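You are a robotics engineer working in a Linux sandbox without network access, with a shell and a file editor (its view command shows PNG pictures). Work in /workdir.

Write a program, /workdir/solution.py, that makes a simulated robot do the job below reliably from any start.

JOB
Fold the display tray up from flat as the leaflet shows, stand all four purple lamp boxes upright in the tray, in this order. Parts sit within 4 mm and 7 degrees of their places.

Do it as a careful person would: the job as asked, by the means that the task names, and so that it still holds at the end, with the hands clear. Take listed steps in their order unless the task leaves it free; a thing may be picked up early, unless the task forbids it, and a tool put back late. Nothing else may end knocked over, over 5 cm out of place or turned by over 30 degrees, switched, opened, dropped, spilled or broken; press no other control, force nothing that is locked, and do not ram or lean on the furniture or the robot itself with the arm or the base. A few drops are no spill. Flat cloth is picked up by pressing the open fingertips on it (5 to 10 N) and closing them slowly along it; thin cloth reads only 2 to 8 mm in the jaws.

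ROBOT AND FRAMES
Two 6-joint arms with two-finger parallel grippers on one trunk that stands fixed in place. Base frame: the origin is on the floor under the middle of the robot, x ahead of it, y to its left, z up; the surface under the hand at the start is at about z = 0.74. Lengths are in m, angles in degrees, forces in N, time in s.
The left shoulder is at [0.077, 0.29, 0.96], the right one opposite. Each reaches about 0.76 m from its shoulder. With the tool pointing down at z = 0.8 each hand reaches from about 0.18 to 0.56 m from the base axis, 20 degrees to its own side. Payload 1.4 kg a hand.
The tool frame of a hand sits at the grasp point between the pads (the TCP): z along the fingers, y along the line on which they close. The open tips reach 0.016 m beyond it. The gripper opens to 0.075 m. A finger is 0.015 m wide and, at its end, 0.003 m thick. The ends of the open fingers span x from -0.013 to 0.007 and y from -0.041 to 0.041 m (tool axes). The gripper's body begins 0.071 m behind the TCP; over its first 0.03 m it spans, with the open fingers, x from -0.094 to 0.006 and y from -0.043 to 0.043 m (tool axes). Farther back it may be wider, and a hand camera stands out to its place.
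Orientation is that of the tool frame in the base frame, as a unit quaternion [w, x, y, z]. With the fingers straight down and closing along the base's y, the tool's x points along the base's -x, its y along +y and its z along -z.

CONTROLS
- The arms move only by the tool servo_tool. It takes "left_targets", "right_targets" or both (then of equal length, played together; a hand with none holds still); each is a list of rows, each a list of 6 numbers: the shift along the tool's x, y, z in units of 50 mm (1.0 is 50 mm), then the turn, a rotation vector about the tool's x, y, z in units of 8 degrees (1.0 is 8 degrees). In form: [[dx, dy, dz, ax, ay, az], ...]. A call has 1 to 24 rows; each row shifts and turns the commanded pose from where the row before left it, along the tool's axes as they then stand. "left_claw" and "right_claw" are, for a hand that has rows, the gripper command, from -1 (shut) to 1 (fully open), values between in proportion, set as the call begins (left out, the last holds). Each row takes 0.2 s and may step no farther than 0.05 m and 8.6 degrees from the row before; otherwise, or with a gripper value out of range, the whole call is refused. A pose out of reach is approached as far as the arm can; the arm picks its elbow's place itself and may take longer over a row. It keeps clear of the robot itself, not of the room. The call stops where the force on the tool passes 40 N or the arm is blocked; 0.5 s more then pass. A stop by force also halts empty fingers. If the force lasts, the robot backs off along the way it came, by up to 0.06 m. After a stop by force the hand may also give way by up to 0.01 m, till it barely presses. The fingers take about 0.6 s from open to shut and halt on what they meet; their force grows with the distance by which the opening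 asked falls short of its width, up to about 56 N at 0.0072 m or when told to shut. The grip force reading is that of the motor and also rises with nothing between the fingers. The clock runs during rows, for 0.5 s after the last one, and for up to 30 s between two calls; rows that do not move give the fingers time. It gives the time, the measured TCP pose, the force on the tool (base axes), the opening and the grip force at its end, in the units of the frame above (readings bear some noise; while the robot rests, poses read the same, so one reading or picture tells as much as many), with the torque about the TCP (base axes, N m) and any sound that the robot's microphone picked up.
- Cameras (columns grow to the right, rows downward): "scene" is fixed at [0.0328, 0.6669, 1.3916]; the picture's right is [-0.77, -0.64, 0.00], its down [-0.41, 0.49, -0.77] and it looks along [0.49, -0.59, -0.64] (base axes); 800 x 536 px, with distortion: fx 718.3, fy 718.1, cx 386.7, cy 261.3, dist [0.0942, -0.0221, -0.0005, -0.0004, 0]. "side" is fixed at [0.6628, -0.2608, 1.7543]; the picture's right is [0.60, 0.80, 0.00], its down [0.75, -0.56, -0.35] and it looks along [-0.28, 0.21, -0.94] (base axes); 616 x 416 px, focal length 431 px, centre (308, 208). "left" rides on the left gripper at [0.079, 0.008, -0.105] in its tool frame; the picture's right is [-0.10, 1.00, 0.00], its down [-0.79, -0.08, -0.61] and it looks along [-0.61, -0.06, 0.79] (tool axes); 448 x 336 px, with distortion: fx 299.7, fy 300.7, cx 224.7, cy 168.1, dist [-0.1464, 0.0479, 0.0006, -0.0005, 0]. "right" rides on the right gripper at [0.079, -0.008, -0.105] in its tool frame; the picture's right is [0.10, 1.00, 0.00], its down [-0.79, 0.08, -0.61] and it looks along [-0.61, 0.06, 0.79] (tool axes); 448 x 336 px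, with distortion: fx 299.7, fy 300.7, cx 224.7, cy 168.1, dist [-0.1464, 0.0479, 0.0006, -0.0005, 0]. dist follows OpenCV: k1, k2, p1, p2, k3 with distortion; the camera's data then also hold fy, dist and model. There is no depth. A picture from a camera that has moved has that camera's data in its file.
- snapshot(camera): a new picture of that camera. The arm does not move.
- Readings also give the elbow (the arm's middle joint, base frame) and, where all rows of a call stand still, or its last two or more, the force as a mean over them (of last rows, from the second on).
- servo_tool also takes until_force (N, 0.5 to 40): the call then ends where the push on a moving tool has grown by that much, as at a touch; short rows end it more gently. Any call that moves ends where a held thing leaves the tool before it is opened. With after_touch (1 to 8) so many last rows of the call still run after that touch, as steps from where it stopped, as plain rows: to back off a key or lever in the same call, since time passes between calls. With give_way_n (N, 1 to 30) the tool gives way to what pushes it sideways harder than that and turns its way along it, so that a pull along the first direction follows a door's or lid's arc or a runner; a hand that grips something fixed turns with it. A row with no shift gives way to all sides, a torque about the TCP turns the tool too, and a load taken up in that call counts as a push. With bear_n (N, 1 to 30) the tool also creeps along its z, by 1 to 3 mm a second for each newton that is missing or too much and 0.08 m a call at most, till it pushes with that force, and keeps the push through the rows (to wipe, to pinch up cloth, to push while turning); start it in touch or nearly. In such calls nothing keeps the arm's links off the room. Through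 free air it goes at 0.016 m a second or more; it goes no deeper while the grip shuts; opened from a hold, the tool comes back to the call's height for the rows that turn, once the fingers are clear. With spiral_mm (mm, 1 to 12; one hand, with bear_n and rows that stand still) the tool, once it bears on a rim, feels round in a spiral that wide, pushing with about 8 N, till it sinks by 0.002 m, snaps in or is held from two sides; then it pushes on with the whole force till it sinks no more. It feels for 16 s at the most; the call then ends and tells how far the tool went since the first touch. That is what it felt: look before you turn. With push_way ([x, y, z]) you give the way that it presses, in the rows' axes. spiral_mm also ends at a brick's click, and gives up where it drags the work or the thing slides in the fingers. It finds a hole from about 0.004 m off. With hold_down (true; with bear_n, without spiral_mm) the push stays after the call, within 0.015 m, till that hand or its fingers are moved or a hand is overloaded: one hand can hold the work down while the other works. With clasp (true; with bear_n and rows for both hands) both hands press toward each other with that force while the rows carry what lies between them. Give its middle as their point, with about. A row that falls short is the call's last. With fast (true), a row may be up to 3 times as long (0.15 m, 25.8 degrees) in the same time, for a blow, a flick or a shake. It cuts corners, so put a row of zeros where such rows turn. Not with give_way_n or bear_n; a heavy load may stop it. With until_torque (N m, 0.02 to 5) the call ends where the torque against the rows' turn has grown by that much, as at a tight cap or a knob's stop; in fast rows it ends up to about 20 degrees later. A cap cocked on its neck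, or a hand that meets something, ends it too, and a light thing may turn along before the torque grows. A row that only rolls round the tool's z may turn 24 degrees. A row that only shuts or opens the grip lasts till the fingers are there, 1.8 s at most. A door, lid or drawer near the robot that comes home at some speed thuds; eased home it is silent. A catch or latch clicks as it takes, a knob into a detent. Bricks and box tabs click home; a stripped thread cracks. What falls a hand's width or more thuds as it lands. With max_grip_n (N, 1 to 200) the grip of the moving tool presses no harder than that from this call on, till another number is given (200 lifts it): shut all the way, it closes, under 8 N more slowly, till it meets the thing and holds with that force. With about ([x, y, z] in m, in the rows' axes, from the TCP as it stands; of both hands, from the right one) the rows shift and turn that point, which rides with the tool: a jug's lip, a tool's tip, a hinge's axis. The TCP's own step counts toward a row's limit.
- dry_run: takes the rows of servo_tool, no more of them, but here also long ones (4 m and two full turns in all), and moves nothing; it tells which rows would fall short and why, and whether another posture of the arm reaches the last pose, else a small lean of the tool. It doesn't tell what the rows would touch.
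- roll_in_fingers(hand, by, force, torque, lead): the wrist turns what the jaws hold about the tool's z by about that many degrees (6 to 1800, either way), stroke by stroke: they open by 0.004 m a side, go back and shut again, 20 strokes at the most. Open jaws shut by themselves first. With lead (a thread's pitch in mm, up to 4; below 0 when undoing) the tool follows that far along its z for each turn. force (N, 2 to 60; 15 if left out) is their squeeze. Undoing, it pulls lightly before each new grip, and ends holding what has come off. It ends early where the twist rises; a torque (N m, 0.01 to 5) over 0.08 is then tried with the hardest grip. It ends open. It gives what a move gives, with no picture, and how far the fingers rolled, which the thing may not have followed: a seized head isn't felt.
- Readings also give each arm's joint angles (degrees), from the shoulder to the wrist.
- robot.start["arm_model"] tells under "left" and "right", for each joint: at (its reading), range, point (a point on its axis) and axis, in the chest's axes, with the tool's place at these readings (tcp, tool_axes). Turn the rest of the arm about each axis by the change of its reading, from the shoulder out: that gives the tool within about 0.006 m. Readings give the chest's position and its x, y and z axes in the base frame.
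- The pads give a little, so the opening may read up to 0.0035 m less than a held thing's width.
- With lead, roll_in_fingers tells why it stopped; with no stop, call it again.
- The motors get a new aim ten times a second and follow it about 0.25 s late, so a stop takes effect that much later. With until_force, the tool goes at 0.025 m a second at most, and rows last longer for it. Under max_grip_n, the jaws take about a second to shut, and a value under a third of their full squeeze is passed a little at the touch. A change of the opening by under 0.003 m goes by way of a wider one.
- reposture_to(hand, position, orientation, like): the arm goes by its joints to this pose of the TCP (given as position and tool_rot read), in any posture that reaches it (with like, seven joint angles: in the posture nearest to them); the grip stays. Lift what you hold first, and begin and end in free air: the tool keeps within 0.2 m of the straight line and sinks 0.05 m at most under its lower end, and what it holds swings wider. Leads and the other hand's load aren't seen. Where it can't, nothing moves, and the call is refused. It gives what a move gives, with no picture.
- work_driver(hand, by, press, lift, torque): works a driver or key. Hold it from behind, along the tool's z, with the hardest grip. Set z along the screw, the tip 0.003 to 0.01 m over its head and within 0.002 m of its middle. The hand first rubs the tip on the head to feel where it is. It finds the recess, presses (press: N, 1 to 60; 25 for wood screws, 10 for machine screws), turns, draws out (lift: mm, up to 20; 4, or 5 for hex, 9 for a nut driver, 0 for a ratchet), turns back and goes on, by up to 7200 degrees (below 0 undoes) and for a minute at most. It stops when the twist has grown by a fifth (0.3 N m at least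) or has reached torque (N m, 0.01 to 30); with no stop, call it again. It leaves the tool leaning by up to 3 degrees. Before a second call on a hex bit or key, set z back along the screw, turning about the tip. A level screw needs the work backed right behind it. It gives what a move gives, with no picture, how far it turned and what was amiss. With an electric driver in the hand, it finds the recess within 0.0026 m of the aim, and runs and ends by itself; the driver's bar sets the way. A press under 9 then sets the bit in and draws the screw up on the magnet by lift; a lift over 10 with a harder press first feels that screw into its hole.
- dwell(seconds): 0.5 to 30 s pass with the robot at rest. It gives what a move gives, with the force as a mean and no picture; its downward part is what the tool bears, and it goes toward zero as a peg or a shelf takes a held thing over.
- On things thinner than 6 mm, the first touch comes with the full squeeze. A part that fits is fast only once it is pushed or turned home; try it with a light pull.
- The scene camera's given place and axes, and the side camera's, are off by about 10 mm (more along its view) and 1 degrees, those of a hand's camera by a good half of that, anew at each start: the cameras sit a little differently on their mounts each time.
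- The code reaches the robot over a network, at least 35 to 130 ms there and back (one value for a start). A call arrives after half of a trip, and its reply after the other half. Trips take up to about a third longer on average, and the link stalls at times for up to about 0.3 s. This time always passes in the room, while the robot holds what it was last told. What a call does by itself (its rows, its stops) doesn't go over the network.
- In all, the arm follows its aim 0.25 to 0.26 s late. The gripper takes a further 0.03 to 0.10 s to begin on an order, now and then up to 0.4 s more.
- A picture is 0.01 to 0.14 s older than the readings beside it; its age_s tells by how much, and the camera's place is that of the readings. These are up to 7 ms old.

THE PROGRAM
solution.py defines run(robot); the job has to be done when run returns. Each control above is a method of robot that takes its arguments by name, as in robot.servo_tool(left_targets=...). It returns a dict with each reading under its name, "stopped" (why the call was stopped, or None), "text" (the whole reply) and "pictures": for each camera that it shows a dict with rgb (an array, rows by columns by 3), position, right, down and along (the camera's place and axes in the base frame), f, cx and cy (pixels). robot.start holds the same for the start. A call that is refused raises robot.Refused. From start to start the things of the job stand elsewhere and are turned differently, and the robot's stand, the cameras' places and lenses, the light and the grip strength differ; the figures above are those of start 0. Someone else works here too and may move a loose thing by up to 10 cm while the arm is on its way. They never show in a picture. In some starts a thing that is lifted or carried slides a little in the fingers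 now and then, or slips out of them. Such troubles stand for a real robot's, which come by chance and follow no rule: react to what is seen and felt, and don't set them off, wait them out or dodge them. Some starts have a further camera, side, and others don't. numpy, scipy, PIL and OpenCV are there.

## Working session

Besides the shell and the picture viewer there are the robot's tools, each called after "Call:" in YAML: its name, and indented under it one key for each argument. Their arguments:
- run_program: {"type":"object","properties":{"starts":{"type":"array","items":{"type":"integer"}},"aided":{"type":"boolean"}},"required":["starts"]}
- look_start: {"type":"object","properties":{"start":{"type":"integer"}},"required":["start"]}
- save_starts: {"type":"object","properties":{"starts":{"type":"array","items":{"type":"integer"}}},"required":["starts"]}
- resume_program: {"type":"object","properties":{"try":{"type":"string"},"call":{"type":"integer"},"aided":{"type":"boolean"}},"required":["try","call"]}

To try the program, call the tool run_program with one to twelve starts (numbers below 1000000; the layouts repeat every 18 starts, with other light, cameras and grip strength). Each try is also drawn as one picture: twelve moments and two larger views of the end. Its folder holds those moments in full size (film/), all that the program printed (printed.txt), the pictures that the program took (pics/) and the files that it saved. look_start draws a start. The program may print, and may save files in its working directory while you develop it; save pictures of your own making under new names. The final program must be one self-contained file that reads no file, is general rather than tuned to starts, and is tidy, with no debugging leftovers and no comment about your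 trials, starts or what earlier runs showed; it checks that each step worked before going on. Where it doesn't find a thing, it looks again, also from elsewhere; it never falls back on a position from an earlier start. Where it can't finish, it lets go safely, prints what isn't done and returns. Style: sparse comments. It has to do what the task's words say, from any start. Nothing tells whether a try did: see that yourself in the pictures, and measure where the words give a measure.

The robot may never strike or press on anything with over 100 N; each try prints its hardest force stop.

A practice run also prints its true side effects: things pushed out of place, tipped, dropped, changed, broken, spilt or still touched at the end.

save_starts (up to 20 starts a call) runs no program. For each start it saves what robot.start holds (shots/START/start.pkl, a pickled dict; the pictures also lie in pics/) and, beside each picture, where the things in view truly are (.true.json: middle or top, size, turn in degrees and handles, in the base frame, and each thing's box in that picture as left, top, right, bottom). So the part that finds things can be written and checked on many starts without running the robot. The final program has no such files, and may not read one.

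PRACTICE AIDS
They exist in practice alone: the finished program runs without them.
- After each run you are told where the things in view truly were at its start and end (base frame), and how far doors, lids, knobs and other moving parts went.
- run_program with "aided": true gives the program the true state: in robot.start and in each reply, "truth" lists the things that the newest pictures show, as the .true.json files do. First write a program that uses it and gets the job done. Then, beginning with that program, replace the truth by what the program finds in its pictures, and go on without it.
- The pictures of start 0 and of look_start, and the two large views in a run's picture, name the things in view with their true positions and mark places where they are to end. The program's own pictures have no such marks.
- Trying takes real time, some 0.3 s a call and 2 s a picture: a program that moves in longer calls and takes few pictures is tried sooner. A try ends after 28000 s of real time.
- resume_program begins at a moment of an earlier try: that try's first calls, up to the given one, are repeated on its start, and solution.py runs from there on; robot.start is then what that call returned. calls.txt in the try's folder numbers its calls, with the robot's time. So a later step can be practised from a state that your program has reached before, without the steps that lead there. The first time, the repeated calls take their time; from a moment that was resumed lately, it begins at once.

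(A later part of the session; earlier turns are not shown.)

```bash
cd /workdir; for s in 1 4 7; do echo == $s; grep "=====" runs/045_start$s/log.txt | cut -c1-50; done; echo; grep -E "face|took|plan|parked|EXTRA|STOP|REFUSED|box score" runs/045_start2/log.txt | cut -c1-170 | head -60
```

```text
== 1
0/0 ===== finding the blank and the boxes |  T[0.3
17/19 ===== clearing room to work |  T[0.39, -0.09
81/128 ===== raising the front wall |  T[0.39, -0.
257/441 ===== raising the back wall | fw=84 T[0.38
388/672 ===== turning in the ears | bw=80 fw=81 T[
458/848 ===== locking the end walls | bw=80 fw=84 
547/975 ===== squaring the walls | bw=80 fw=91 lbe
584/1032 ===== standing the boxes in the tray | bw
837/1448 ===== end | bw=91 fw=91 lbe=89 lfe=89 liw
== 4
0/0 ===== finding the blank and the boxes |  T[0.4
17/19 ===== clearing room to work |  T[0.45, -0.00
51/83 ===== raising the front wall |  T[0.45, -0.0
93/173 ===== raising the back wall | fw=80 T[0.424
135/255 ===== turning in the ears | bw=81 fw=76 T[
206/433 ===== locking the end walls | bw=81 fw=80 
275/535 ===== squaring the walls | bw=82 fw=91 lbe
302/579 ===== standing the boxes in the tray | bw=
731/1158 ===== end | bw=91 fw=91 lbe=89 lfe=89 liw
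== 7
0/0 ===== finding the blank and the boxes |  T[0.5
17/18 ===== clearing room to work |  T[0.512, -0.0
64/101 ===== raising the front wall |  T[0.512, -0
144/252 ===== raising the back wall | fw=81 T[0.47
210/371 ===== turning in the ears | bw=80 fw=80 T[
280/549 ===== locking the end walls | bw=80 fw=81 
366/671 ===== squaring the walls | bw=81 fw=91 lbe
392/715 ===== standing the boxes in the tray | bw=
817/1289 ===== end | bw=91 fw=91 lbe=89 lfe=89 liw

17/18 box score 0.43 [0.48 0.07]
17/18 box score 0.35 [ 0.43 -0.36]
17/18 box score 0.32 [ 0.525 -0.475]
17/18 box score 0.26 [0.62 0.04]
20/33 face 1.00 [ 0.508 -0.47  67.5  ] err [-12.6  -5.7] yaw -0 z 0.788 tilt 0
20/33 plan right yaw -23 lean 12 (array([ 0.505, -0.505]), np.float64(-24.73430252905246))
22/35 face 1.00 [ 0.508 -0.47  67.5  ] err [-12.6  -5.7] yaw -0 z 0.788 tilt 0
25/39 took 0.61 [ 0.508 -0.47  66.   ] [0.014 0.295 2.138] 0.0528 err [-12.6  -5.7] yaw -2 z 0.789 tilt 0
31/46 parked 1.00 [  0.506  -0.502 -24.734] err [-12.4  -5.4] yaw -1 z 0.788 tilt 0
33/49 face 1.00 [ 0.412 -0.367 27.   ] err [-14.   -1.7] yaw 0 z 0.788 tilt 0
33/49 plan right yaw -63 lean 12 (array([ 0.4  , -0.505]), np.float64(-31.087505323479938))
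35/52 face 0.95 [ 0.413 -0.368 27.   ] err [-12.6  -3.1] yaw 0 z 0.788 tilt 0
38/56 took 0.58 [ 0.413 -0.368 27.   ] [-1.067 -0.293  3.164] 0.0528 err [-12.6  -2.9] yaw 0 z 0.789 tilt 0
44/64 parked 0.90 [  0.4    -0.504 -31.088] err [-12.6  -2.9] yaw -0 z 0.788 tilt 0
47/71 face 1.00 [ 0.622  0.05  54.   ] err [ 0.3 -1.6] yaw -2 z 0.788 tilt 0
47/71 plan left yaw -36 lean 45 (array([0.58 , 0.215]), np.float64(-9.283552805261245))
49/73 face 0.92 [ 0.627  0.05  55.5  ] err [ 4.9 -2.5] yaw -0 z 0.788 tilt 0
69/97 box score 0.42 [0.485 0.075]
69/97 box score 0.40 [ 0.525 -0.51 ]
69/97 box score 0.24 [0.62  0.035]
69/97 box score 0.19 [ 0.385 -0.485]
72/104 face 0.95 [ 0.398 -0.505 58.5  ] err [-15.3  -3.6] yaw -0 z 0.788 tilt 0
72/104 plan right yaw -31 lean 12 (array([ 0.385, -0.505]), np.float64(-32.24246783912327))
74/106 face 0.90 [ 0.4   -0.505 58.5  ] err [-13.   -4.3] yaw -0 z 0.788 tilt 0
77/110 took 0.47 [ 0.4   -0.505 57.   ] [0.217 0.353 2.317] 0.0525 err [-13.8  -5.3] yaw -2 z 0.789 tilt 0
83/118 parked 0.89 [  0.389  -0.502 -30.742] err [-13.8  -3.2] yaw 0 z 0.788 tilt 0
86/125 face 1.00 [ 0.623  0.05  55.5  ] err [ 0. -2.] yaw -0 z 0.788 tilt 0
86/125 plan left yaw -34 lean 45 (array([0.58 , 0.215]), np.float64(-9.283552805261245))
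88/127 face 0.86 [ 0.629  0.048 55.5  ] err [ 6.  -3.6] yaw -0 z 0.788 tilt 0
108/152 box score 0.42 [0.485 0.075]
108/152 box score 0.39 [ 0.525 -0.51 ]
108/152 box score 0.25 [0.62 0.04]
108/152 box score 0.24 [ 0.38  -0.485]
111/158 face 0.97 [ 0.387 -0.502 58.5  ] err [-16.3  -2.6] yaw -0 z 0.788 tilt 0
111/158 plan right yaw -32 lean 12 (array([ 0.385, -0.505]), np.float64(-32.24246783912327))
113/160 face 0.87 [ 0.389 -0.503 58.5  ] err [-14.  -4.] yaw -0 z 0.788 tilt 0
116/164 took 0.47 [ 0.39  -0.502 57.   ] [-2.053 -0.298  1.315] 0.0525 err [-13.3  -4.3] yaw -2 z 0.788 tilt 0
122/172 parked 0.90 [  0.385  -0.5   -32.242] err [-12.3  -2.3] yaw -0 z 0.788 tilt 0
125/179 face 1.00 [ 0.623  0.05  55.5  ] err [ 0.  -2.6] yaw -2 z 0.788 tilt 0
125/179 plan left yaw -34 lean 45 (array([0.58 , 0.215]), np.float64(-9.283552805261245))
127/181 face 0.99 [ 0.628  0.05  55.5  ] err [ 5.3 -3.3] yaw -2 z 0.788 tilt 0
147/206 box score 0.42 [0.485 0.07 ]
147/206 box score 0.39 [ 0.525 -0.51 ]
147/206 box score 0.24 [ 0.38  -0.485]
147/206 box score 0.24 [0.61  0.055]
150/213 face 0.96 [ 0.381 -0.501 57.   ] err [-16.3  -2.7] yaw -1 z 0.788 tilt 0
150/213 plan right yaw -33 lean 12 (array([ 0.385, -0.505]), np.float64(-32.24246783912327))
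152/215 face 0.86 [ 0.383 -0.502 57.   ] err [-14.   -4.3] yaw -1 z 0.788 tilt 0
155/219 took 0.48 [ 0.384 -0.502 58.5  ] [ 0.054 -0.454  1.672] 0.0528 err [-13.3  -4.1] yaw 0 z 0.789 tilt 0
161/227 parked 0.90 [  0.383  -0.504 -32.242] err [-13.   -3.5] yaw -1 z 0.788 tilt 0
164/234 face 0.99 [ 0.623  0.05  55.5  ] err [-0.3 -2.6] yaw -2 z 0.788 tilt 0
164/234 plan left yaw -34 lean 45 (array([0.58 , 0.215]), np.float64(-9.283552805261245))
166/236 face 0.90 [ 0.629  0.049 55.5  ] err [ 5.7 -4.2] yaw -2 z 0.788 tilt 0
186/260 box score 0.42 [0.485 0.07 ]
186/260 box score 0.38 [ 0.525 -0.51 ]
186/260 box score 0.25 [0.615 0.055]
186/260 box score 0.23 [ 0.38 -0.49]
189/266 face 0.99 [ 0.623  0.051 55.5  ] err [-0.7 -2.4] yaw -2 z 0.788 tilt 0
189/266 plan left yaw -34 lean 45 (array([0.58 , 0.215]), np.float64(-9.283552805261245))
191/268 face 0.91 [ 0.629  0.05  57.   ] err [ 5.3 -3.3] yaw 0 z 0.788 tilt 0
```

```bash
cd /workdir; for s in 1 4 7; do echo == $s; sed -n '/standing the/,$p' runs/045_start$s/log.txt | grep -E "face|took|plan|parked|steady|stowed|EXTRA|STOP|REFUSED" | cut -c1-150 | head -26; done
```

```text
== 1
589/1042 face 1.00 [ 0.561  0.245 -6.216] err [ 3.6 -9.4] yaw -1 z 0.788 tilt 0
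589/1042 plan left yaw -6 lean 12 (array([0.37 , 0.081]), np.float64(-88.06032179949379))
591/1044 face 1.00 [ 0.561  0.245 -6.216] err [ 3.6 -9.4] yaw -1 z 0.788 tilt 0
594/1048 took 0.53 [ 0.562  0.242 -6.216] [-0.423  0.681  0.092] 0.0528 err [  5.  -10.7] yaw -1 z 0.789 tilt 0
598/1056 steady 0.74 [-19 -23] [  0.369   0.083 -88.06 ] z 0.859 err [-1.5 -7.7] yaw -1 z 0.859 tilt 1
604/1067 parked 1.00 [ 0.561  0.239 -6.216] err [  3.1 -11.3] yaw -0 z 0.788 tilt 0
609/1078 face 1.00 [ 0.561  0.24  -6.216] err [ 3.1 -9.7] yaw -0 z 0.788 tilt 0
609/1078 plan left yaw -6 lean 12 (array([0.37 , 0.081]), np.float64(-88.00359350218115))
611/1080 face 1.00 [ 0.561  0.24  -6.216] err [ 3.1 -9.7] yaw -0 z 0.788 tilt 0
614/1084 took 0.47 [ 0.563  0.239 -6.216] [-1.062  0.006  0.853] 0.0526 err [  4.5 -10.3] yaw -0 z 0.789 tilt 0
619/1093 steady 0.72 [-19 -23] [  0.37    0.083 -88.004] z 0.858 err [-0.6 -6.9] yaw -1 z 0.859 tilt 0
625/1105 parked 1.00 [ 0.566  0.234 -6.216] err [  3.5 -10.9] yaw -0 z 0.788 tilt 0
630/1115 face 1.00 [ 0.565  0.236 -6.216] err [ 2.6 -9.3] yaw -0 z 0.788 tilt 0
630/1115 plan left yaw -6 lean 12 (array([0.37 , 0.082]), np.float64(-87.85553104621145))
632/1117 face 1.00 [ 0.565  0.236 -6.216] err [ 3.3 -8.6] yaw -0 z 0.788 tilt 0
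635/1121 took 0.48 [ 0.565  0.234 -6.216] [1.415 0.351 0.995] 0.0528 err [  3.3 -10.7] yaw -0 z 0.789 tilt 0
640/1131 steady 0.73 [-19 -25] [  0.37    0.083 -87.856] z 0.857 err [-0.9 -6.7] yaw -1 z 0.858 tilt 1
647/1143 parked 1.00 [ 0.565  0.23  -6.216] err [  3.1 -10.8] yaw -0 z 0.788 tilt 0
652/1154 face 1.00 [ 0.565  0.233 -6.216] err [ 3.1 -7.8] yaw -0 z 0.788 tilt 0
652/1154 plan left yaw -6 lean 12 (array([0.37 , 0.082]), np.float64(-87.82770820959249))
654/1156 face 1.00 [ 0.566  0.232 -6.216] err [ 3.8 -8.7] yaw -0 z 0.788 tilt 0
657/1160 took 0.50 [ 0.566  0.231 -6.216] [0.484 0.041 1.218] 0.0526 err [  4.6 -10.1] yaw -0 z 0.789 tilt 0
662/1169 steady 0.74 [-13 -44] [  0.371   0.083 -87.828] z 0.857 err [-0.1 -5.9] yaw -1 z 0.852 tilt 3
669/1181 parked 1.00 [ 0.568  0.225 -6.216] err [  3.4 -10.9] yaw -0 z 0.788 tilt 0
674/1192 face 1.00 [ 0.57   0.227 -6.216] err [ 4.8 -9.5] yaw -0 z 0.788 tilt 0
674/1192 plan left yaw -6 lean 25 (array([0.37 , 0.082]), np.float64(-87.70958518909114))
== 4
307/588 face 0.98 [ 0.628  0.287 63.   ] err [-6.6  1.3] yaw 1 z 0.788 tilt 0
307/588 plan left yaw -27 lean 25 (array([0.399, 0.068]), np.float64(-91.51102875362857))
309/590 face 1.00 [ 0.628  0.286 63.   ] err [-7.3 -0.1] yaw 1 z 0.788 tilt 0
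334/624 face 1.00 [ 0.595 -0.319 60.   ] err [-7.9  0. ] yaw -1 z 0.788 tilt 0
334/624 plan right yaw -30 lean 25 (array([ 0.396, -0.091]), np.float64(88.65227895366704))
336/627 face 1.00 [ 0.596 -0.317 61.5  ] err [-7.2  2.3] yaw 0 z 0.788 tilt 0
361/660 face 1.00 [ 0.596 -0.317 61.5  ] err [-7.6  0. ] yaw -0 z 0.788 tilt 0
361/660 plan right yaw -28 lean 25 (array([ 0.396, -0.09 ]), np.float64(88.68677725904728))
363/663 face 1.00 [ 0.596 -0.315 61.5  ] err [-7.6  2.1] yaw -0 z 0.788 tilt 0
388/697 face 1.00 [ 0.597 -0.316 61.5  ] err [-7.3 -0.3] yaw -0 z 0.788 tilt 0
388/697 plan right yaw -29 lean 25 (array([ 0.396, -0.091]), np.float64(88.7227499997216))
390/699 face 1.00 [ 0.597 -0.314 61.5  ] err [-7.3  1.8] yaw -0 z 0.788 tilt 0
415/733 face 1.00 [ 0.597 -0.313 61.5  ] err [-6.6  0.7] yaw -0 z 0.788 tilt 0
415/733 plan right yaw -28 lean 25 (array([ 0.396, -0.091]), np.float64(88.74782451305771))
417/735 face 1.00 [ 0.597 -0.312 61.5  ] err [-6.6  2.3] yaw -0 z 0.788 tilt 0
442/769 face 1.00 [ 0.597 -0.312 61.5  ] err [-7.7  0.3] yaw -0 z 0.788 tilt 0
442/769 plan right yaw -28 lean 25 (array([ 0.396, -0.091]), np.float64(88.67980177843982))
444/771 face 1.00 [ 0.598 -0.309 63.   ] err [-7.   2.6] yaw 1 z 0.788 tilt 0
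469/805 face 0.98 [ 0.599 -0.31  63.   ] err [-7.6  0.3] yaw -1 z 0.788 tilt 0
469/805 plan right yaw -27 lean 25 (array([ 0.396, -0.091]), np.float64(88.69960804534493))
471/808 face 1.00 [ 0.6   -0.307 64.5  ] err [-6.9  2.6] yaw 0 z 0.788 tilt 0
496/841 face 1.00 [ 0.6   -0.307 64.5  ] err [-8.4  0. ] yaw -0 z 0.788 tilt 0
496/841 plan right yaw -26 lean 25 (array([ 0.396, -0.091]), np.float64(88.69897738875795))
498/844 face 1.00 [ 0.6   -0.305 64.5  ] err [-7.7  2.3] yaw -0 z 0.788 tilt 0
523/878 face 1.00 [ 0.601 -0.305 64.5  ] err [-8.   0.3] yaw -0 z 0.788 tilt 0
523/878 plan right yaw -25 lean 25 (array([ 0.395, -0.091]), np.float64(88.65948016596937))
== 7
396/721 face 1.00 [ 0.576 -0.336 -4.399] err [ 2.7 12. ] yaw 1 z 0.788 tilt 0
396/721 plan right yaw -4 lean 25 (array([ 0.427, -0.086]), np.float64(89.28535457334164))
398/723 face 1.00 [ 0.576 -0.335 -2.899] err [ 3.4 12.7] yaw 2 z 0.788 tilt 0
423/756 face 0.94 [ 0.576 -0.337 85.5  ] err [ 3.3 11.4] yaw 0 z 0.788 tilt 0
423/756 plan right yaw -5 lean 25 (array([ 0.426, -0.085]), np.float64(89.31592475624755))
425/758 face 0.99 [ 0.576 -0.337 87.   ] err [ 3.3 10.7] yaw 2 z 0.788 tilt 0
450/792 face 0.98 [ 0.576 -0.341 -4.5  ] err [ 4.3 11.3] yaw 0 z 0.788 tilt 0
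450/792 plan right yaw -4 lean 25 (array([ 0.426, -0.085]), np.float64(89.33016681512106))
452/794 face 1.00 [ 0.577 -0.341 -3.   ] err [ 5.  11.3] yaw 2 z 0.788 tilt 0
477/828 face 0.93 [ 0.576 -0.344 -3.   ] err [ 3.6 11.3] yaw 2 z 0.788 tilt 0
477/828 plan right yaw -3 lean 25 (array([ 0.426, -0.085]), np.float64(89.32606226820835))
479/829 face 1.00 [ 0.577 -0.344 -3.   ] err [ 5.  11.3] yaw 2 z 0.788 tilt 0
482/833 took 0.31 [ 0.578 -0.347 -4.5  ] [-0.686  1.793 -1.662] 0.0527 err [6.4 9.6] yaw 0 z 0.789 tilt 1
487/842 steady 0.79 [0 1] [ 0.43  -0.09  89.326] z 0.858 err [-0.6 12.3] yaw 2 z 0.859 tilt 1
496/852 stowed 1.00 [ 0.422 -0.095 89.326] [-0.004 -0.09 ] [-0.001 -0.088] err [-2.1  9.1] yaw 2 z 0.791 tilt 0
501/863 face 0.98 [ 0.395  0.502 30.   ] err [-20.  10.] yaw 1 z 0.788 tilt 0
501/863 plan left yaw -60 lean 12 (array([0.425, 0.072]), np.float64(-90.40024113437906))
503/867 face 0.98 [ 0.396  0.503 31.5  ] err [-19.3  11.4] yaw 2 z 0.788 tilt 0
506/872 took 0.50 [ 0.398  0.503 31.5  ] [-0.799 -1.671 -1.584] 0.0527 err [-17.2  10.7] yaw 2 z 0.789 tilt 0
511/880 steady 0.67 [0 0] [  0.424   0.071 -90.4  ] z 0.857 err [-7.9  8.8] yaw 2 z 0.855 tilt 1
520/891 stowed 1.00 [  0.423   0.083 -89.9  ] [-0.002  0.089] [-0.     0.089] err [-9.3  9.2] yaw 2 z 0.791 tilt 0
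525/900 face 1.00 [ 0.601 -0.461 54.   ] err [ 5.3 12.7] yaw 1 z 0.788 tilt 0
525/900 plan right yaw -36 lean 25 (array([ 0.426, -0.029]), np.float64(89.57538743426363))
527/902 face 1.00 [ 0.603 -0.459 54.   ] err [ 6.7 15. ] yaw 1 z 0.788 tilt 0
552/936 face 1.00 [ 0.6   -0.461 54.   ] err [ 5.3 12.7] yaw 1 z 0.788 tilt 0
552/936 plan right yaw -36 lean 25 (array([ 0.425, -0.029]), np.float64(89.57730913511458))
```

```bash
cd /workdir; ls; ls src; wc -l src/*.py; ls runs | tail -20
```

```text
dev
pics
runs
shots
solution.py
src
start0
tmp
build.py
dbg.py
lg.sh
s1_arm.py
s2_see.py
s3_room.py
s4_fold.py
s5_job.py
sub.py
t1.py
   10 src/build.py
   64 src/dbg.py
  262 src/s1_arm.py
  299 src/s2_see.py
  197 src/s3_room.py
  295 src/s4_fold.py
  356 src/s5_job.py
    4 src/sub.py
   24 src/t1.py
 1511 total
036_start16
036_start17
037_start0
037_start12
037_start9
038_start0
038_start12
038_start9
039_start9
040_start0
041_start0
042_start0
043_start0
044_start0
045_start1
045_start2
045_start3
045_start4
045_start5
045_start7
```

```bash
cd /workdir/src; cat s1_arm.py
```

```text
"""Folds the display tray as the leaflet shows, then stands the four lamp boxes in it."""
from itertools import product

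import cv2
import numpy as np
from scipy.optimize import least_squares
from scipy.spatial.transform import Rotation

TABLE = 0.74
OPEN = 0.075
UP = np.array([0.0, 0.0, 1.0])
TIP = np.array([0.0, 0.0, 0.016])
WRIST = np.array([-0.0442, 0.0, -0.1663])
UPPER_ARM, FOREARM, CUFF, ELBOW_BEND, STRETCH = 0.264, 0.2523, 0.074, 13.76, 0.5145
JOINT_LIMITS = np.array([140, 115, 172, 86.5, 86.5, 116])
STIFFNESS = np.array([80, 80, 80, 10, 10, 10])


class Unfinished(Exception):
    pass


# ---------------------------------------------------------------- geometry

def turn(x=0, y=0, z=0):
    return cv2.Rodrigues(np.radians([x, y, z]))[0]


def angles(R):
    return np.degrees(Rotation.from_matrix(R).as_rotvec())


def down(yaw=0, lean=0):
    """Fingers down, the hand leaning toward its camera's side."""
    return turn(z=yaw) @ np.diag([-1.0, 1, -1]) @ turn(y=-lean)


def length(v):
    return np.linalg.norm(v, axis=-1)


def above(xy, height):
    return np.array([xy[0], xy[1], TABLE + height])


def placed(points, place):
    """From the frame of a thing at place (x, y, yaw) on the table to the base frame."""
    return points @ turn(z=place[2]).T + above(place, 0)


def local(xy, place):
    return (xy - place[:2]) @ turn(z=place[2])[:2, :2]


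def outside(xy, place, half):
    """The distance from a rectangle on the table, below zero inside it."""
    d = np.abs(local(xy, place)) - half
    return length(np.maximum(d, 0)) + np.minimum(d.max(-1), 0)


def bearing(side, xy):
    return np.degrees(np.arctan2(xy[1] - 0.3 * side, xy[0] - 0.06))


def solve(side, pose):
    """The six joint angles for a pose of the tool, and how far the arm must stretch for it."""
    p, R = pose
    w = p + R @ WRIST - [0.06, 0.3 * side, 0.96]
    az = np.arctan2(w[1], w[0])
    out, across = np.array([np.cos(az), np.sin(az), 0]), np.array([-np.sin(az), np.cos(az), 0])
    pitch = np.arctan2(R[:, 2] @ out, -R[2, 2])
    r, h = w @ out - 0.02 - CUFF * np.sin(pitch), w[2] + CUFF * np.cos(pitch)
    a, b, d = UPPER_ARM, FOREARM, np.clip(np.hypot(r, h), 0.05, STRETCH)
    shoulder = np.pi / 2 - np.arctan2(h, r) - np.arccos((a * a + d * d - b * b) / (2 * a * d))
    elbow = np.pi + np.radians(ELBOW_BEND) - np.arccos((a * a + b * b - d * d) / (2 * a * b))
    x0 = -out * np.cos(pitch) - UP * np.sin(pitch)
    roll = np.arctan2(-x0 @ R[:, 1], x0 @ R[:, 0])
    q = [az, shoulder, elbow, np.pi - pitch - shoulder - elbow, np.arcsin(R[:, 2] @ across), roll]
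    return np.degrees(q), np.hypot(r, h)


def slack(side, pose):
    """Roughly how many degrees the arm has to spare in this pose."""
    q, stretch = solve(side, pose)
    return min((STRETCH - stretch) * 400, *(JOINT_LIMITS - np.abs(q)))


def chain(side, q):
    """The tool's pose, and each joint's axis with a point on it."""
    az, shoulder, elbow, wrist, yaw, roll = np.radians(q)
    out, across = np.array([np.cos(az), np.sin(az), 0]), np.array([-np.sin(az), np.cos(az), 0])

    def ray(a):
        return out * np.sin(a) + UP * np.cos(a)

    cuff, ahead = ray(shoulder + elbow + wrist), ray(shoulder + elbow + wrist - np.pi / 2)
    links = [[0.06, 0.3 * side, 0.96], 0.02 * out, UPPER_ARM * ray(shoulder),
             FOREARM * ray(shoulder + elbow - np.radians(ELBOW_BEND)), CUFF * cuff, np.zeros(3)]
    points = np.cumsum(links, axis=0)
    z, y = cuff * np.cos(yaw) + across * np.sin(yaw), across * np.cos(yaw) - cuff * np.sin(yaw)
    R = np.array([y * np.sin(roll) - ahead * np.cos(roll), y * np.cos(roll) + ahead * np.sin(roll), z]).T
    return (points[-1] - R @ WRIST, R), np.array([UP, across, across, across, ahead, z]), points


def forward(side, q):
    return chain(side, q)[0]


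# ---------------------------------------------------------------- moving

class Rig:
    def __init__(self, robot):
        self.robot, self.last, self.clicks = robot, robot.start, 0
        self.hands = self.left, self.right = Hand(self, "left", 1), Hand(self, "right", -1)

    def call(self, control, **args):
        self.last = getattr(self.robot, control)(**args)
        self.clicks += "click" in str(self.last.get("heard", ""))
        trace_reply(self)  #D

    def play(self, ways, width=None, step=0.04, wait=0, **args):
        """Moves the hands together through their poses; False if they didn't get to the end."""
        rows = {hand: hand.rows(way, step) for hand, way in ways.items()}
        count = max(1, wait + max(map(len, rows.values())))
        for first in range(0, count, 24):
            for hand, own in rows.items():
                args[hand.name + "_targets"] = (own + [[0.0] * 6] * count)[first:min(first + 24, count)]
                if width is not None:
                    args[hand.name + "_claw"] = float(np.clip(2 * width / OPEN - 1, -1, 1))
            self.call("servo_tool", **args)
            stopped = self.last["stopped"]
            if stopped or any("as far as" in key or "short" in key for key in self.last):
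                for hand in self.hands if stopped else rows:
                    hand.aim, hand.in_step = hand.reading, False
                return False
        return True

    def travel(self, goals, height=0.13, **args):
        """Takes the hands through free air, their tips this high on the way."""
        self.play({hand: hand.route(goal, height) for hand, goal in goals.items()}, **args)
        for hand, goal in goals.items():
            if not hand.in_step:
                hand.regain(goal)

    def dwell(self, seconds):
        self.call("dwell", seconds=seconds)


class Hand:
    """One arm. Poses are true ones; the joints' errors found by its camera are taken off each command."""

    def __init__(self, rig, name, side):
        self.rig, self.name, self.side = rig, name, side
        self.errors, self.mount = np.zeros(9), None
        self.aim, self.in_step = self.reading, False

    @property
    def reading(self):
        w, *v = self.rig.last[self.name + "_tool_rot"]
        return np.array(self.rig.last[self.name + "_position"], float), Rotation.from_quat([*v, w]).as_matrix()

    @property
    def pose(self):
        return forward(self.side, solve(self.side, self.reading)[0] + self.errors[:6])

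    @property
    def width(self):
        return self.rig.last[self.name + "_grip_width"]

    @property
    def other(self):
        return self.rig.right if self.side > 0 else self.rig.left

    def command(self, pose):
        q = solve(self.side, pose)[0] - self.errors[:6]
        return forward(self.side, np.clip(q, -JOINT_LIMITS, JOINT_LIMITS))

    def at(self, point, R, force=(0, 0, 0), spot=TIP):
        """The pose to ask for so that this spot of the tool is at the point and pushes with the force."""
        trace_reach(self, point, R, spot)  #D
        q = solve(self.side, (point - R @ spot, R))[0]
        _, axes, pivots = chain(self.side, q)
        return forward(self.side, q + np.degrees(np.cross(axes, point - pivots) @ force / STIFFNESS))

    def rows(self, way, step):
        rows = []
        for goal in way:
            (p, R), self.aim = self.aim, self.command(goal)
            shift, swing = self.aim[0] - p, angles(R.T @ self.aim[1])
            n = max(1, int(np.ceil(max(length(shift) / step, length(swing) / 8))))
            for _ in range(n):
                rows.append(np.r_[R.T @ shift / n / 0.05, swing / n / 8].tolist())
                R = R @ turn(*swing / n)
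        return rows

    def clears_trunk(self, *way):
        rows, (p, R) = [], self.aim
        for q, Q in map(self.command, way):
            rows.append(np.r_[R.T @ (q - p) / 0.05, angles(R.T @ Q) / 8].tolist())
            p, R = q, Q
        text = self.rig.robot.dry_run(**{self.name + "_targets": rows})["text"]
        trace_dry(text)  #D
        return "body" not in text

    def route(self, goal, height):
        ends = [(p + UP * max(0, TABLE + height - (p + R @ TIP)[2]), R) for p, R in (self.pose, goal)]
        qa, qb = (solve(self.side, end)[0] for end in ends)
        shares = np.linspace(0, 1, 2 + int(np.abs(qb - qa).max() / 22))
        return [(ends[0][0] * (1 - t) + ends[1][0] * t, forward(self.side, qa * (1 - t) + qb * t)[1])
                for t in shares] + [goal]

    def regain(self, goal):
        """After a stop the commanded pose is only roughly known; a move by joints sets it anew."""
        p, R = self.command(goal)
        x, y, z, w = Rotation.from_matrix(R).as_quat().tolist()
        try:
            self.rig.call("reposture_to", hand=self.name, position=p.tolist(), orientation=[w, x, y, z])
            self.aim, self.in_step = (p, R), True
        except self.rig.robot.Refused:
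            trace("REFUSED reposture", self.name, p)  #D
            self.go(goal)

    def go(self, *way, **args):
        return self.rig.play({self: way}, **args)

    def travel(self, goal, height=0.13, **args):
        self.rig.travel({self: goal}, height, **args)

    def rest(self):
        goal = np.array([0.28, 0.36 * self.side, TABLE + 0.22]), down(-45 * self.side)
        if length(self.pose[0] - goal[0]) > 0.03:
            self.travel(goal)

    def view(self):
        return View(self.rig.robot.snapshot(camera=self.name)["pictures"][self.name], self)


class Work:
    """A hand in the tray's frame, which is mirrored for the right hand so that +y is its own end."""

    def __init__(self, hand, place):
        self.hand, self.origin = hand, above(place, 0)
        self.mirror = np.diag([1.0, hand.side, 1.0])
        self.axes = turn(z=place[2]) @ self.mirror

    def at(self, point, R, force=(0, 0, 0), spot=TIP):
        return self.hand.at(self.origin + self.axes @ point, self.axes @ R @ self.mirror,
                            self.axes @ force, self.mirror @ spot)

    def point(self, spot=TIP):
        p, R = self.hand.pose
        return self.axes.T @ (p + R @ self.mirror @ spot - self.origin)

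    def rot(self):
        return self.axes.T @ self.hand.pose[1] @ self.mirror

    def load(self):
        last, name = self.hand.rig.last, self.hand.name
        force = last.get(name + "_mean force", last[name + "_wrist_force"])
        return self.axes.T @ force, self.hand.side * self.axes.T @ last[name + "_moment"]
```

```bash
cd /workdir/src; cat s2_see.py
```

```text
# ---------------------------------------------------------------- pictures

FINGER_END = np.array([0.007, 0.0, 0.016])


class View:
    """An undistorted picture of a hand camera, with what its colours stand for."""

    def __init__(self, picture, hand):
        rgb, pad = np.asarray(picture["rgb"]), 20
        h, w = rgb.shape[:2]
        self.focal = np.array([picture["f"], picture.get("fy", picture["f"])], np.float32)
        self.centre = np.array([picture["cx"] + pad, picture["cy"] + pad], np.float32)
        before, after = (np.vstack([np.c_[np.diag(self.focal), self.centre - d], UP]) for d in (pad, 0))
        u, v = cv2.initUndistortRectifyMap(before, np.array(picture.get("dist", [0] * 5), float), None, after,
                                           (w + 2 * pad, h + 2 * pad), cv2.CV_32FC1)
        valid = (u > 0.5) & (u < w - 1.5) & (v > 0.5) & (v < h - 1.5)
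        rgb = cv2.remap(rgb, u, v, cv2.INTER_LINEAR, borderMode=cv2.BORDER_REPLICATE).astype(np.float32)
        r, g, b = cv2.split(cv2.GaussianBlur(rgb, (0, 0), 0.7))
        self.valid, self.red, self.light, self.tint = valid.astype(np.float32), r, g, g - r
        self.green = (g - r) / (g + r + 12)
        self.table = self.valid * (self.green > 0.18) * (g > 70)
        self.purple = self.valid * (b > 1.15 * (g + 8)) * (r > 0.85 * g)
        self.card = self.valid * (self.green < 0.12) * (g > 75) * (1 - self.purple) - self.table
        self.brown = self.valid * (r - b) / (r + b + 30)
        p, R = hand.reading
        self.hand, self.q = hand, solve(hand.side, (p, R))[0]
        axes = Rotation.from_matrix(np.array([picture["right"], picture["down"], picture["along"]]).T).as_matrix()
        self.given_mount = R.T @ (picture["position"] - p), R.T @ axes
        self.settle()

    def camera(self, errors):
        p, R = forward(self.hand.side, self.q + errors[:6])
        place, axes = self.hand.mount or self.given_mount
        tilt = turn(*errors[6:])
        return p + R @ (FINGER_END + tilt @ (place - FINGER_END)), R @ tilt @ axes

    def settle(self):
        self.p, self.R = self.camera(self.hand.errors)

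    def pixel(self, seen):
        return seen[..., :2] / np.maximum(seen[..., 2:], 0.02) * self.focal + self.centre

    def project(self, points, camera=None):
        p, R = camera or (self.p, self.R)
        return self.pixel((points - p) @ R)

    def at(self, image, points):
        return sample(image, self.project(points))

    def search(self, image, points, weights, place, span, step, turns):
        """The place near the given one at which a thing's weighted points score best in the image."""
        nx, ny = np.round(np.broadcast_to(span, 2) / step).astype(int)
        shifts = step * np.array(list(product(range(-nx, nx + 1), range(-ny, ny + 1), [0])), float)
        moved, best = (shifts @ self.R).astype(np.float32), (-np.inf, place)
        for d in turns:
            seen = ((placed(points, place + UP * d) - self.p) @ self.R).astype(np.float32)
            scores = sample(image, self.pixel(seen + moved[:, None])) @ weights
            if scores.max() > best[0]:
                best = scores.max(), place + shifts[scores.argmax()] + UP * d
        return best

    def edges(self, at, normal, reach):
        """Where, along each normal, card gives way to green."""
        steps = np.arange(-reach - 4, reach + 4.5, 0.5)
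        line, side = at[:, None] + steps[:, None] * normal[:, None], normal[:, None, ::-1] * (1, -1)
        tint, red, green, valid = (sum(sample(image, line + d * side) for d in (-1.5, 0, 1.5)) / 3
                                   for image in (self.tint, self.red, self.green, self.valid))
        rise = tint[:, 10:-6] - tint[:, 6:-10]
        good = ((green[:, 14:-2] > 0.14) & (green[:, 2:-14] < 0.55 * green[:, 14:-2])
                & (np.maximum(red[:, :-16], red[:, 4:-12]) > red[:, 14:-2] + 30)
                & (valid[:, :-16] + valid[:, 16:] > 1.99))
        a, b, c = rise[:, :-2], rise[:, 1:-1], rise[:, 2:]
        score = b * (good[:, 1:-1] & (b >= a) & (b > c) & (b > 12)) * (1 - 0.6 * np.abs(steps[9:-9]) / reach)
        best = np.arange(len(at)), score.argmax(1)
        return score[best] > 0, steps[9:-9][best[1]] + (0.25 * (a - c) / np.minimum(a - 2 * b + c, -1e-6))[best]


def sample(image, uv):
    flat = np.atleast_2d(uv[..., 0]).astype(np.float32), np.atleast_2d(uv[..., 1]).astype(np.float32)
    return cv2.remap(image, *flat, cv2.INTER_LINEAR).reshape(uv.shape[:-1])


def find_mount(views):
    """Where the camera truly sits on the hand, from the open fingertips: they are dark in all pictures."""
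    light = np.max([np.minimum(v.light / np.percentile(v.light, 60), 1) for v in views], axis=0)
    view, (place, axes) = views[0], views[0].given_mount
    tips, found = FINGER_END + np.outer([-1, 1], [0, OPEN / 2 + 0.0015, 0]), []
    for u, v in np.round(view.project(tips, (place, axes))).astype(int):
        patch = cv2.resize(light[v - 50:v + 70, u - 50:u + 50], None, fx=4, fy=4)
        dark = patch < (np.percentile(patch, 4) + np.median(patch[:40])) / 2
        count, labels, stats, _ = cv2.connectedComponentsWithStats(dark.astype(np.uint8))
        if count < 2 or stats[1:, 4].max() < 500:
            return None
        rows, cols = np.nonzero(labels == 1 + stats[1:, 4].argmax())
        top = np.sort(rows)[30]
        found.append([u - 50 + (cols[rows < top + 16].mean() - 1.5) / 4, v - 50 + (top - 1.5) / 4])

    def mount(x):
        return place + x[:3] / 1000, axes @ turn(z=x[3])

    x = least_squares(lambda x: np.r_[(view.project(tips, mount(x)) - found).ravel(), x[3] * 0.8], np.zeros(4)).x
    trace("mount", view.hand.name, x)  #D
    return mount(x) if length(x[:3]) < 40 else None


# ---------------------------------------------------------------- the tray

CARD, CREASE, WALL_EDGE = 0.003, 0.0466, 0.0994
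EAR_HINGE, END, EAR_END, FLAP_EDGE = 0.1224, 0.1257, 0.1647, 0.237
FRONT, BACK = -1, 1


def panels():
    """Each panel: its parent, a point and the axis of its crease, and its outline on the flat blank."""
    def band(x0, y0, x1, y1):
        return np.array([(x0, y0), (x1, y1), (-x1, y1), (-x0, y0)])

    wall = np.array([(CREASE, -EAR_HINGE), (WALL_EDGE, -EAR_HINGE), (WALL_EDGE, EAR_HINGE), (CREASE, EAR_HINGE)])
    ear = np.array([(0.0495, EAR_HINGE), (0.0969, EAR_HINGE), (0.0969, 0.1389),
                    (0.0816, EAR_END), (0.0535, EAR_END), (0.0495, 0.1595)])
    table = {("floor",): (None, (0, 0), (0, 0), band(CREASE, -END, CREASE, END))}
    for k in (FRONT, BACK):
        table["wall", k] = ("floor",), (k * CREASE, 0), (0, -k), wall * (k, 1)
        for j in (1, -1):
            table["ear", k, j] = ("wall", k), (0, j * EAR_HINGE), (j, 0), ear * (k, j)
    for j in (1, -1):
        table["outer", j] = ("floor",), (0, j * END), (j, 0), band(0.0479, END, 0.0479, 0.1795) * (1, j)
        table["top", j] = ("outer", j), (0, j * 0.1788), (j, 0), band(0.0436, 0.1788, 0.0436, 0.1857) * (1, j)
        table["inner", j] = ("top", j), (0, j * 0.1857), (j, 0), band(0.0436, 0.1857, 0.0407, FLAP_EDGE) * (1, j)
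    return table


class Shape:
    """The tray as thin prisms on hinges, with points along all their edges."""

    def __init__(self):
        self.panels = panels()
        self.names = list(self.panels)
        self.planes, edges = [], []
        for n, (*_, ring) in enumerate(self.panels.values()):
            planes = [(0, 0, -1, 0), (0, 0, 1, CARD)]
            for a, b in zip(ring, np.roll(ring, -1, axis=0)):
                along, count = (b - a) / length(b - a), int(length(b - a) / 0.005)
                out = along[::-1] * (1, -1)
                out *= np.sign(out @ (a - ring.mean(axis=0)))
                planes.append((*out, 0, out @ a))
                edges += [(n, *(a + (b - a) * (i + 0.5) / count), z, *along, 0)
                          for i in range(count) for z in (0, CARD)]
            self.planes.append(np.array(planes))
        edges = np.array(edges)
        self.owner, self.spots, self.ways = edges[:, 0].astype(int), edges[:, 1:4], edges[:, 4:]

    def frames(self, folds):
        frames = {None: (np.eye(3), np.zeros(3))}
        for (name, (parent, point, axis, _)), angle in zip(self.panels.items(), [0, *folds]):
            (R, t), hinge, c = frames[parent], turn(*np.multiply(axis, angle)), np.array([*point, CARD / 2])
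            frames[name] = R @ hinge, t + R @ (c - hinge @ c)
        return (np.array([frames[name][i] for name in self.names]) for i in (0, 1))

    def points(self, folds, which=slice(None)):
        """The edge points, and the way that their edges run."""
        R, t = (part[self.owner[which]] for part in self.frames(folds))
        return np.einsum("nij,nj->ni", R, self.spots[which]) + t, np.einsum("nij,nj->ni", R, self.ways[which])

    def cast(self, folds, eye, through):
        """Which panel's bare card each ray meets first; -1 for the table and the long walls' green print."""
        nearest, met = np.full(len(through), np.inf), np.full(len(through), -1)
        for n, (R, t, planes) in enumerate(zip(*self.frames(folds), self.planes)):
            closing = (through - eye) @ R @ planes[:, :3].T + 1e-12
            far = (planes[:, 3] - planes[:, :3] @ R.T @ (eye - t)) / closing
            entry = np.where(closing < 0, far, -np.inf)
            first = entry.max(axis=1)
            hit = (first < np.where(closing > 0, far, np.inf).min(axis=1)) & (first < nearest) & (first > 0)
            printed = (entry.argmax(axis=1) == 0) & (self.names[n][0] == "wall")
            nearest[hit], met[hit] = first[hit], np.where(printed, -1, n)[hit]
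        return met

    def outline(self, folds, eye):
        """The edge points that show against green from the eye, and their outward normals."""
        points, ways = self.points(folds)
        normals = np.cross(ways, points - eye)
        normals /= length(normals)[:, None]
        a, b = (self.cast(folds, eye, points + d * normals) for d in (0.0004, -0.0004))
        which = np.nonzero((a == self.owner) & (b < 0) | (b == self.owner) & (a < 0))[0]
        normals = normals[which] * np.where(a[which] < 0, 1, -1)[:, None]
        clear = self.cast(folds, eye, points[which] + 0.004 * normals) < 0
        return which[clear], points[which[clear]], normals[clear]


class Tray:
    """What is known of the tray's place and creases. The arms' errors are estimated along with them."""
    PLACE, FOLDS = slice(18, 21), slice(21, None)

    def __init__(self, hands):
        self.shape = Shape()
        self.state = np.zeros(33)
        self.doubt = np.diag(np.array([0.7, 0.6, 0.7, 1.5, 1.3, 1.3, 0.6, 0.6, 0.6] * 2 + [0.1, 0.1, 20] + [0.3] * 12) ** 2)
        self.slots = {hand: np.arange(9) + 9 * i for i, hand in enumerate(hands)}

    @property
    def place(self):
        return self.state[self.PLACE].copy()

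    def index(self, name):
        return 20 + self.shape.names.index(name)

    def angle(self, *name):
        return self.state[self.index(name)]

    def expect(self, name, angle, spread=5):
        i = self.index(name)
        self.doubt[i] = self.doubt[:, i] = 0
        self.state[i], self.doubt[i, i] = angle, spread ** 2

    def touched(self, spread=0.01):
        self.doubt[self.PLACE, self.PLACE] += np.diag(np.square([spread, spread, spread * 300]))

    def eye(self, view, place):
        return (view.p - above(place, 0)) @ turn(z=place[2])

    def match(self, view, state, span, step, turns, eye=None):
        """The place near that of the state at which the outline has card inside it and green outside."""
        place = state[self.PLACE]
        _, points, normals = self.shape.outline(state[self.FOLDS], self.eye(view, place) if eye is None else eye)
        every = 3 if step > 0.006 else 1
        points, normals = points[::every], normals[::every] * 0.8 * step
        weights = np.repeat([every, -every], len(points)).astype(np.float32)
        return view.search(view.card, np.vstack([points - normals, points + normals]), weights, place, span, step, turns)

    def discover(self, view):
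        state = self.state.copy()
        state[self.PLACE] = 0.46, 0, 0
        return self.match(view, state, (0.2, 0.32), 0.012, np.arange(-90, 90, 6), eye=5 * UP)

    def observe(self, view, unsure=(), span=0.13):
        """Takes in a picture; False if the tray doesn't show in it. The unsure creases may have any angle."""
        guess = self.state.copy()
        guess[self.PLACE] = self.match(view, guess, span, 0.009, np.arange(-6, 7) * 4)[1]
        for name in unsure:
            trials = []
            for guess[self.index(name)] in range(0, 101, 5):
                trials.append((*self.match(view, guess, 0.01, 0.005, (-2, 0, 2)), guess[self.index(name)]))
            _, guess[self.PLACE], guess[self.index(name)] = max(trials, key=lambda trial: trial[0])
            self.expect(name, guess[self.index(name)])
        guess[self.PLACE] = self.match(view, guess, 0.009, 0.003, np.arange(-3, 4))[1]
        own = self.slots[view.hand]
        self.doubt[own[:6], own[:6]] += np.square([0.05, 0.08, 0.08, 0.2, 0.2, 0.2])
        for moved in (0.001, 0.05):
            self.touched(moved)
            state, doubt, surprise, hits, share = self.fit(view, guess)
            if surprise < 20:
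                break
        trace_fit(self, view, state, surprise, hits, share, moved)  #D
        if hits < 40 or share < 0.55 or surprise > 60:
            return False
        self.state, self.doubt = state, doubt
        for hand, slots in self.slots.items():
            hand.errors = state[slots]
        view.settle()
        return True

    def fit(self, view, state):
        """An iterated Kalman step that lays the outline on the edges in the picture."""
        own, root = self.slots[view.hand], np.linalg.cholesky(self.doubt)
        nudges = np.diag(np.r_[[0.01] * 18, 1e-5, 1e-5, [0.01] * 13])
        for reach in (10, 6, 4, 3):
            camera, place = view.camera(state[own]), state[self.PLACE]
            which, points, normals = self.shape.outline(state[self.FOLDS], self.eye(view, place))
            at = view.project(placed(points, place), camera)
            way = view.project(placed(points + 1e-4 * self.shape.points(state[self.FOLDS], which)[1], place), camera) - at
            normal = way[:, ::-1] * (1, -1) / length(way)[:, None]
            normal *= np.sign((normal * (view.project(placed(points + 1e-3 * normals, place), camera) - at)).sum(1))[:, None]
            found, shift = view.edges(at, normal, reach)
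            if found.sum() < 20:
                return state, self.doubt, 0, 0, 0
            shown = (np.abs(sample(view.card, at + 4 * normal)) > 0.9) & (np.abs(sample(view.card, at - 4 * normal)) > 0.9)
            which, normal = which[found], normal[found]
            goal = (at[found] * normal).sum(1) + shift[found] - 0.4

            def miss(x):
                edge = placed(self.shape.points(x[self.FOLDS], which)[0], x[self.PLACE])
                return (view.project(edge, view.camera(x[own])) * normal).sum(1) - goal

            left, slopes = miss(state), np.zeros((len(which), len(state)))
            for i in (*own, *range(18, len(state))):
                slopes[:, i] = (miss(state + nudges[i]) - left) / nudges[i, i]
            prior, slopes, residual = left + slopes @ (self.state - state), slopes @ root, left
            for _ in range(6):
                weights = 0.4 / (1 + (5 * residual / reach) ** 2) / max(1, reach / 4) ** 2
                inverse = np.linalg.inv(slopes.T * weights @ slopes + np.eye(len(state)))
                change = -inverse @ (slopes.T * weights @ prior)
                residual = prior + slopes @ change
            state = self.state + root @ change
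        hits = np.abs(residual) < 1.5
        view.debug = at, shown, found, residual  #D
        return state, root @ inverse @ root.T, change @ change, hits.sum(), hits[shown[found]].sum() / max(1, shown.sum())
```

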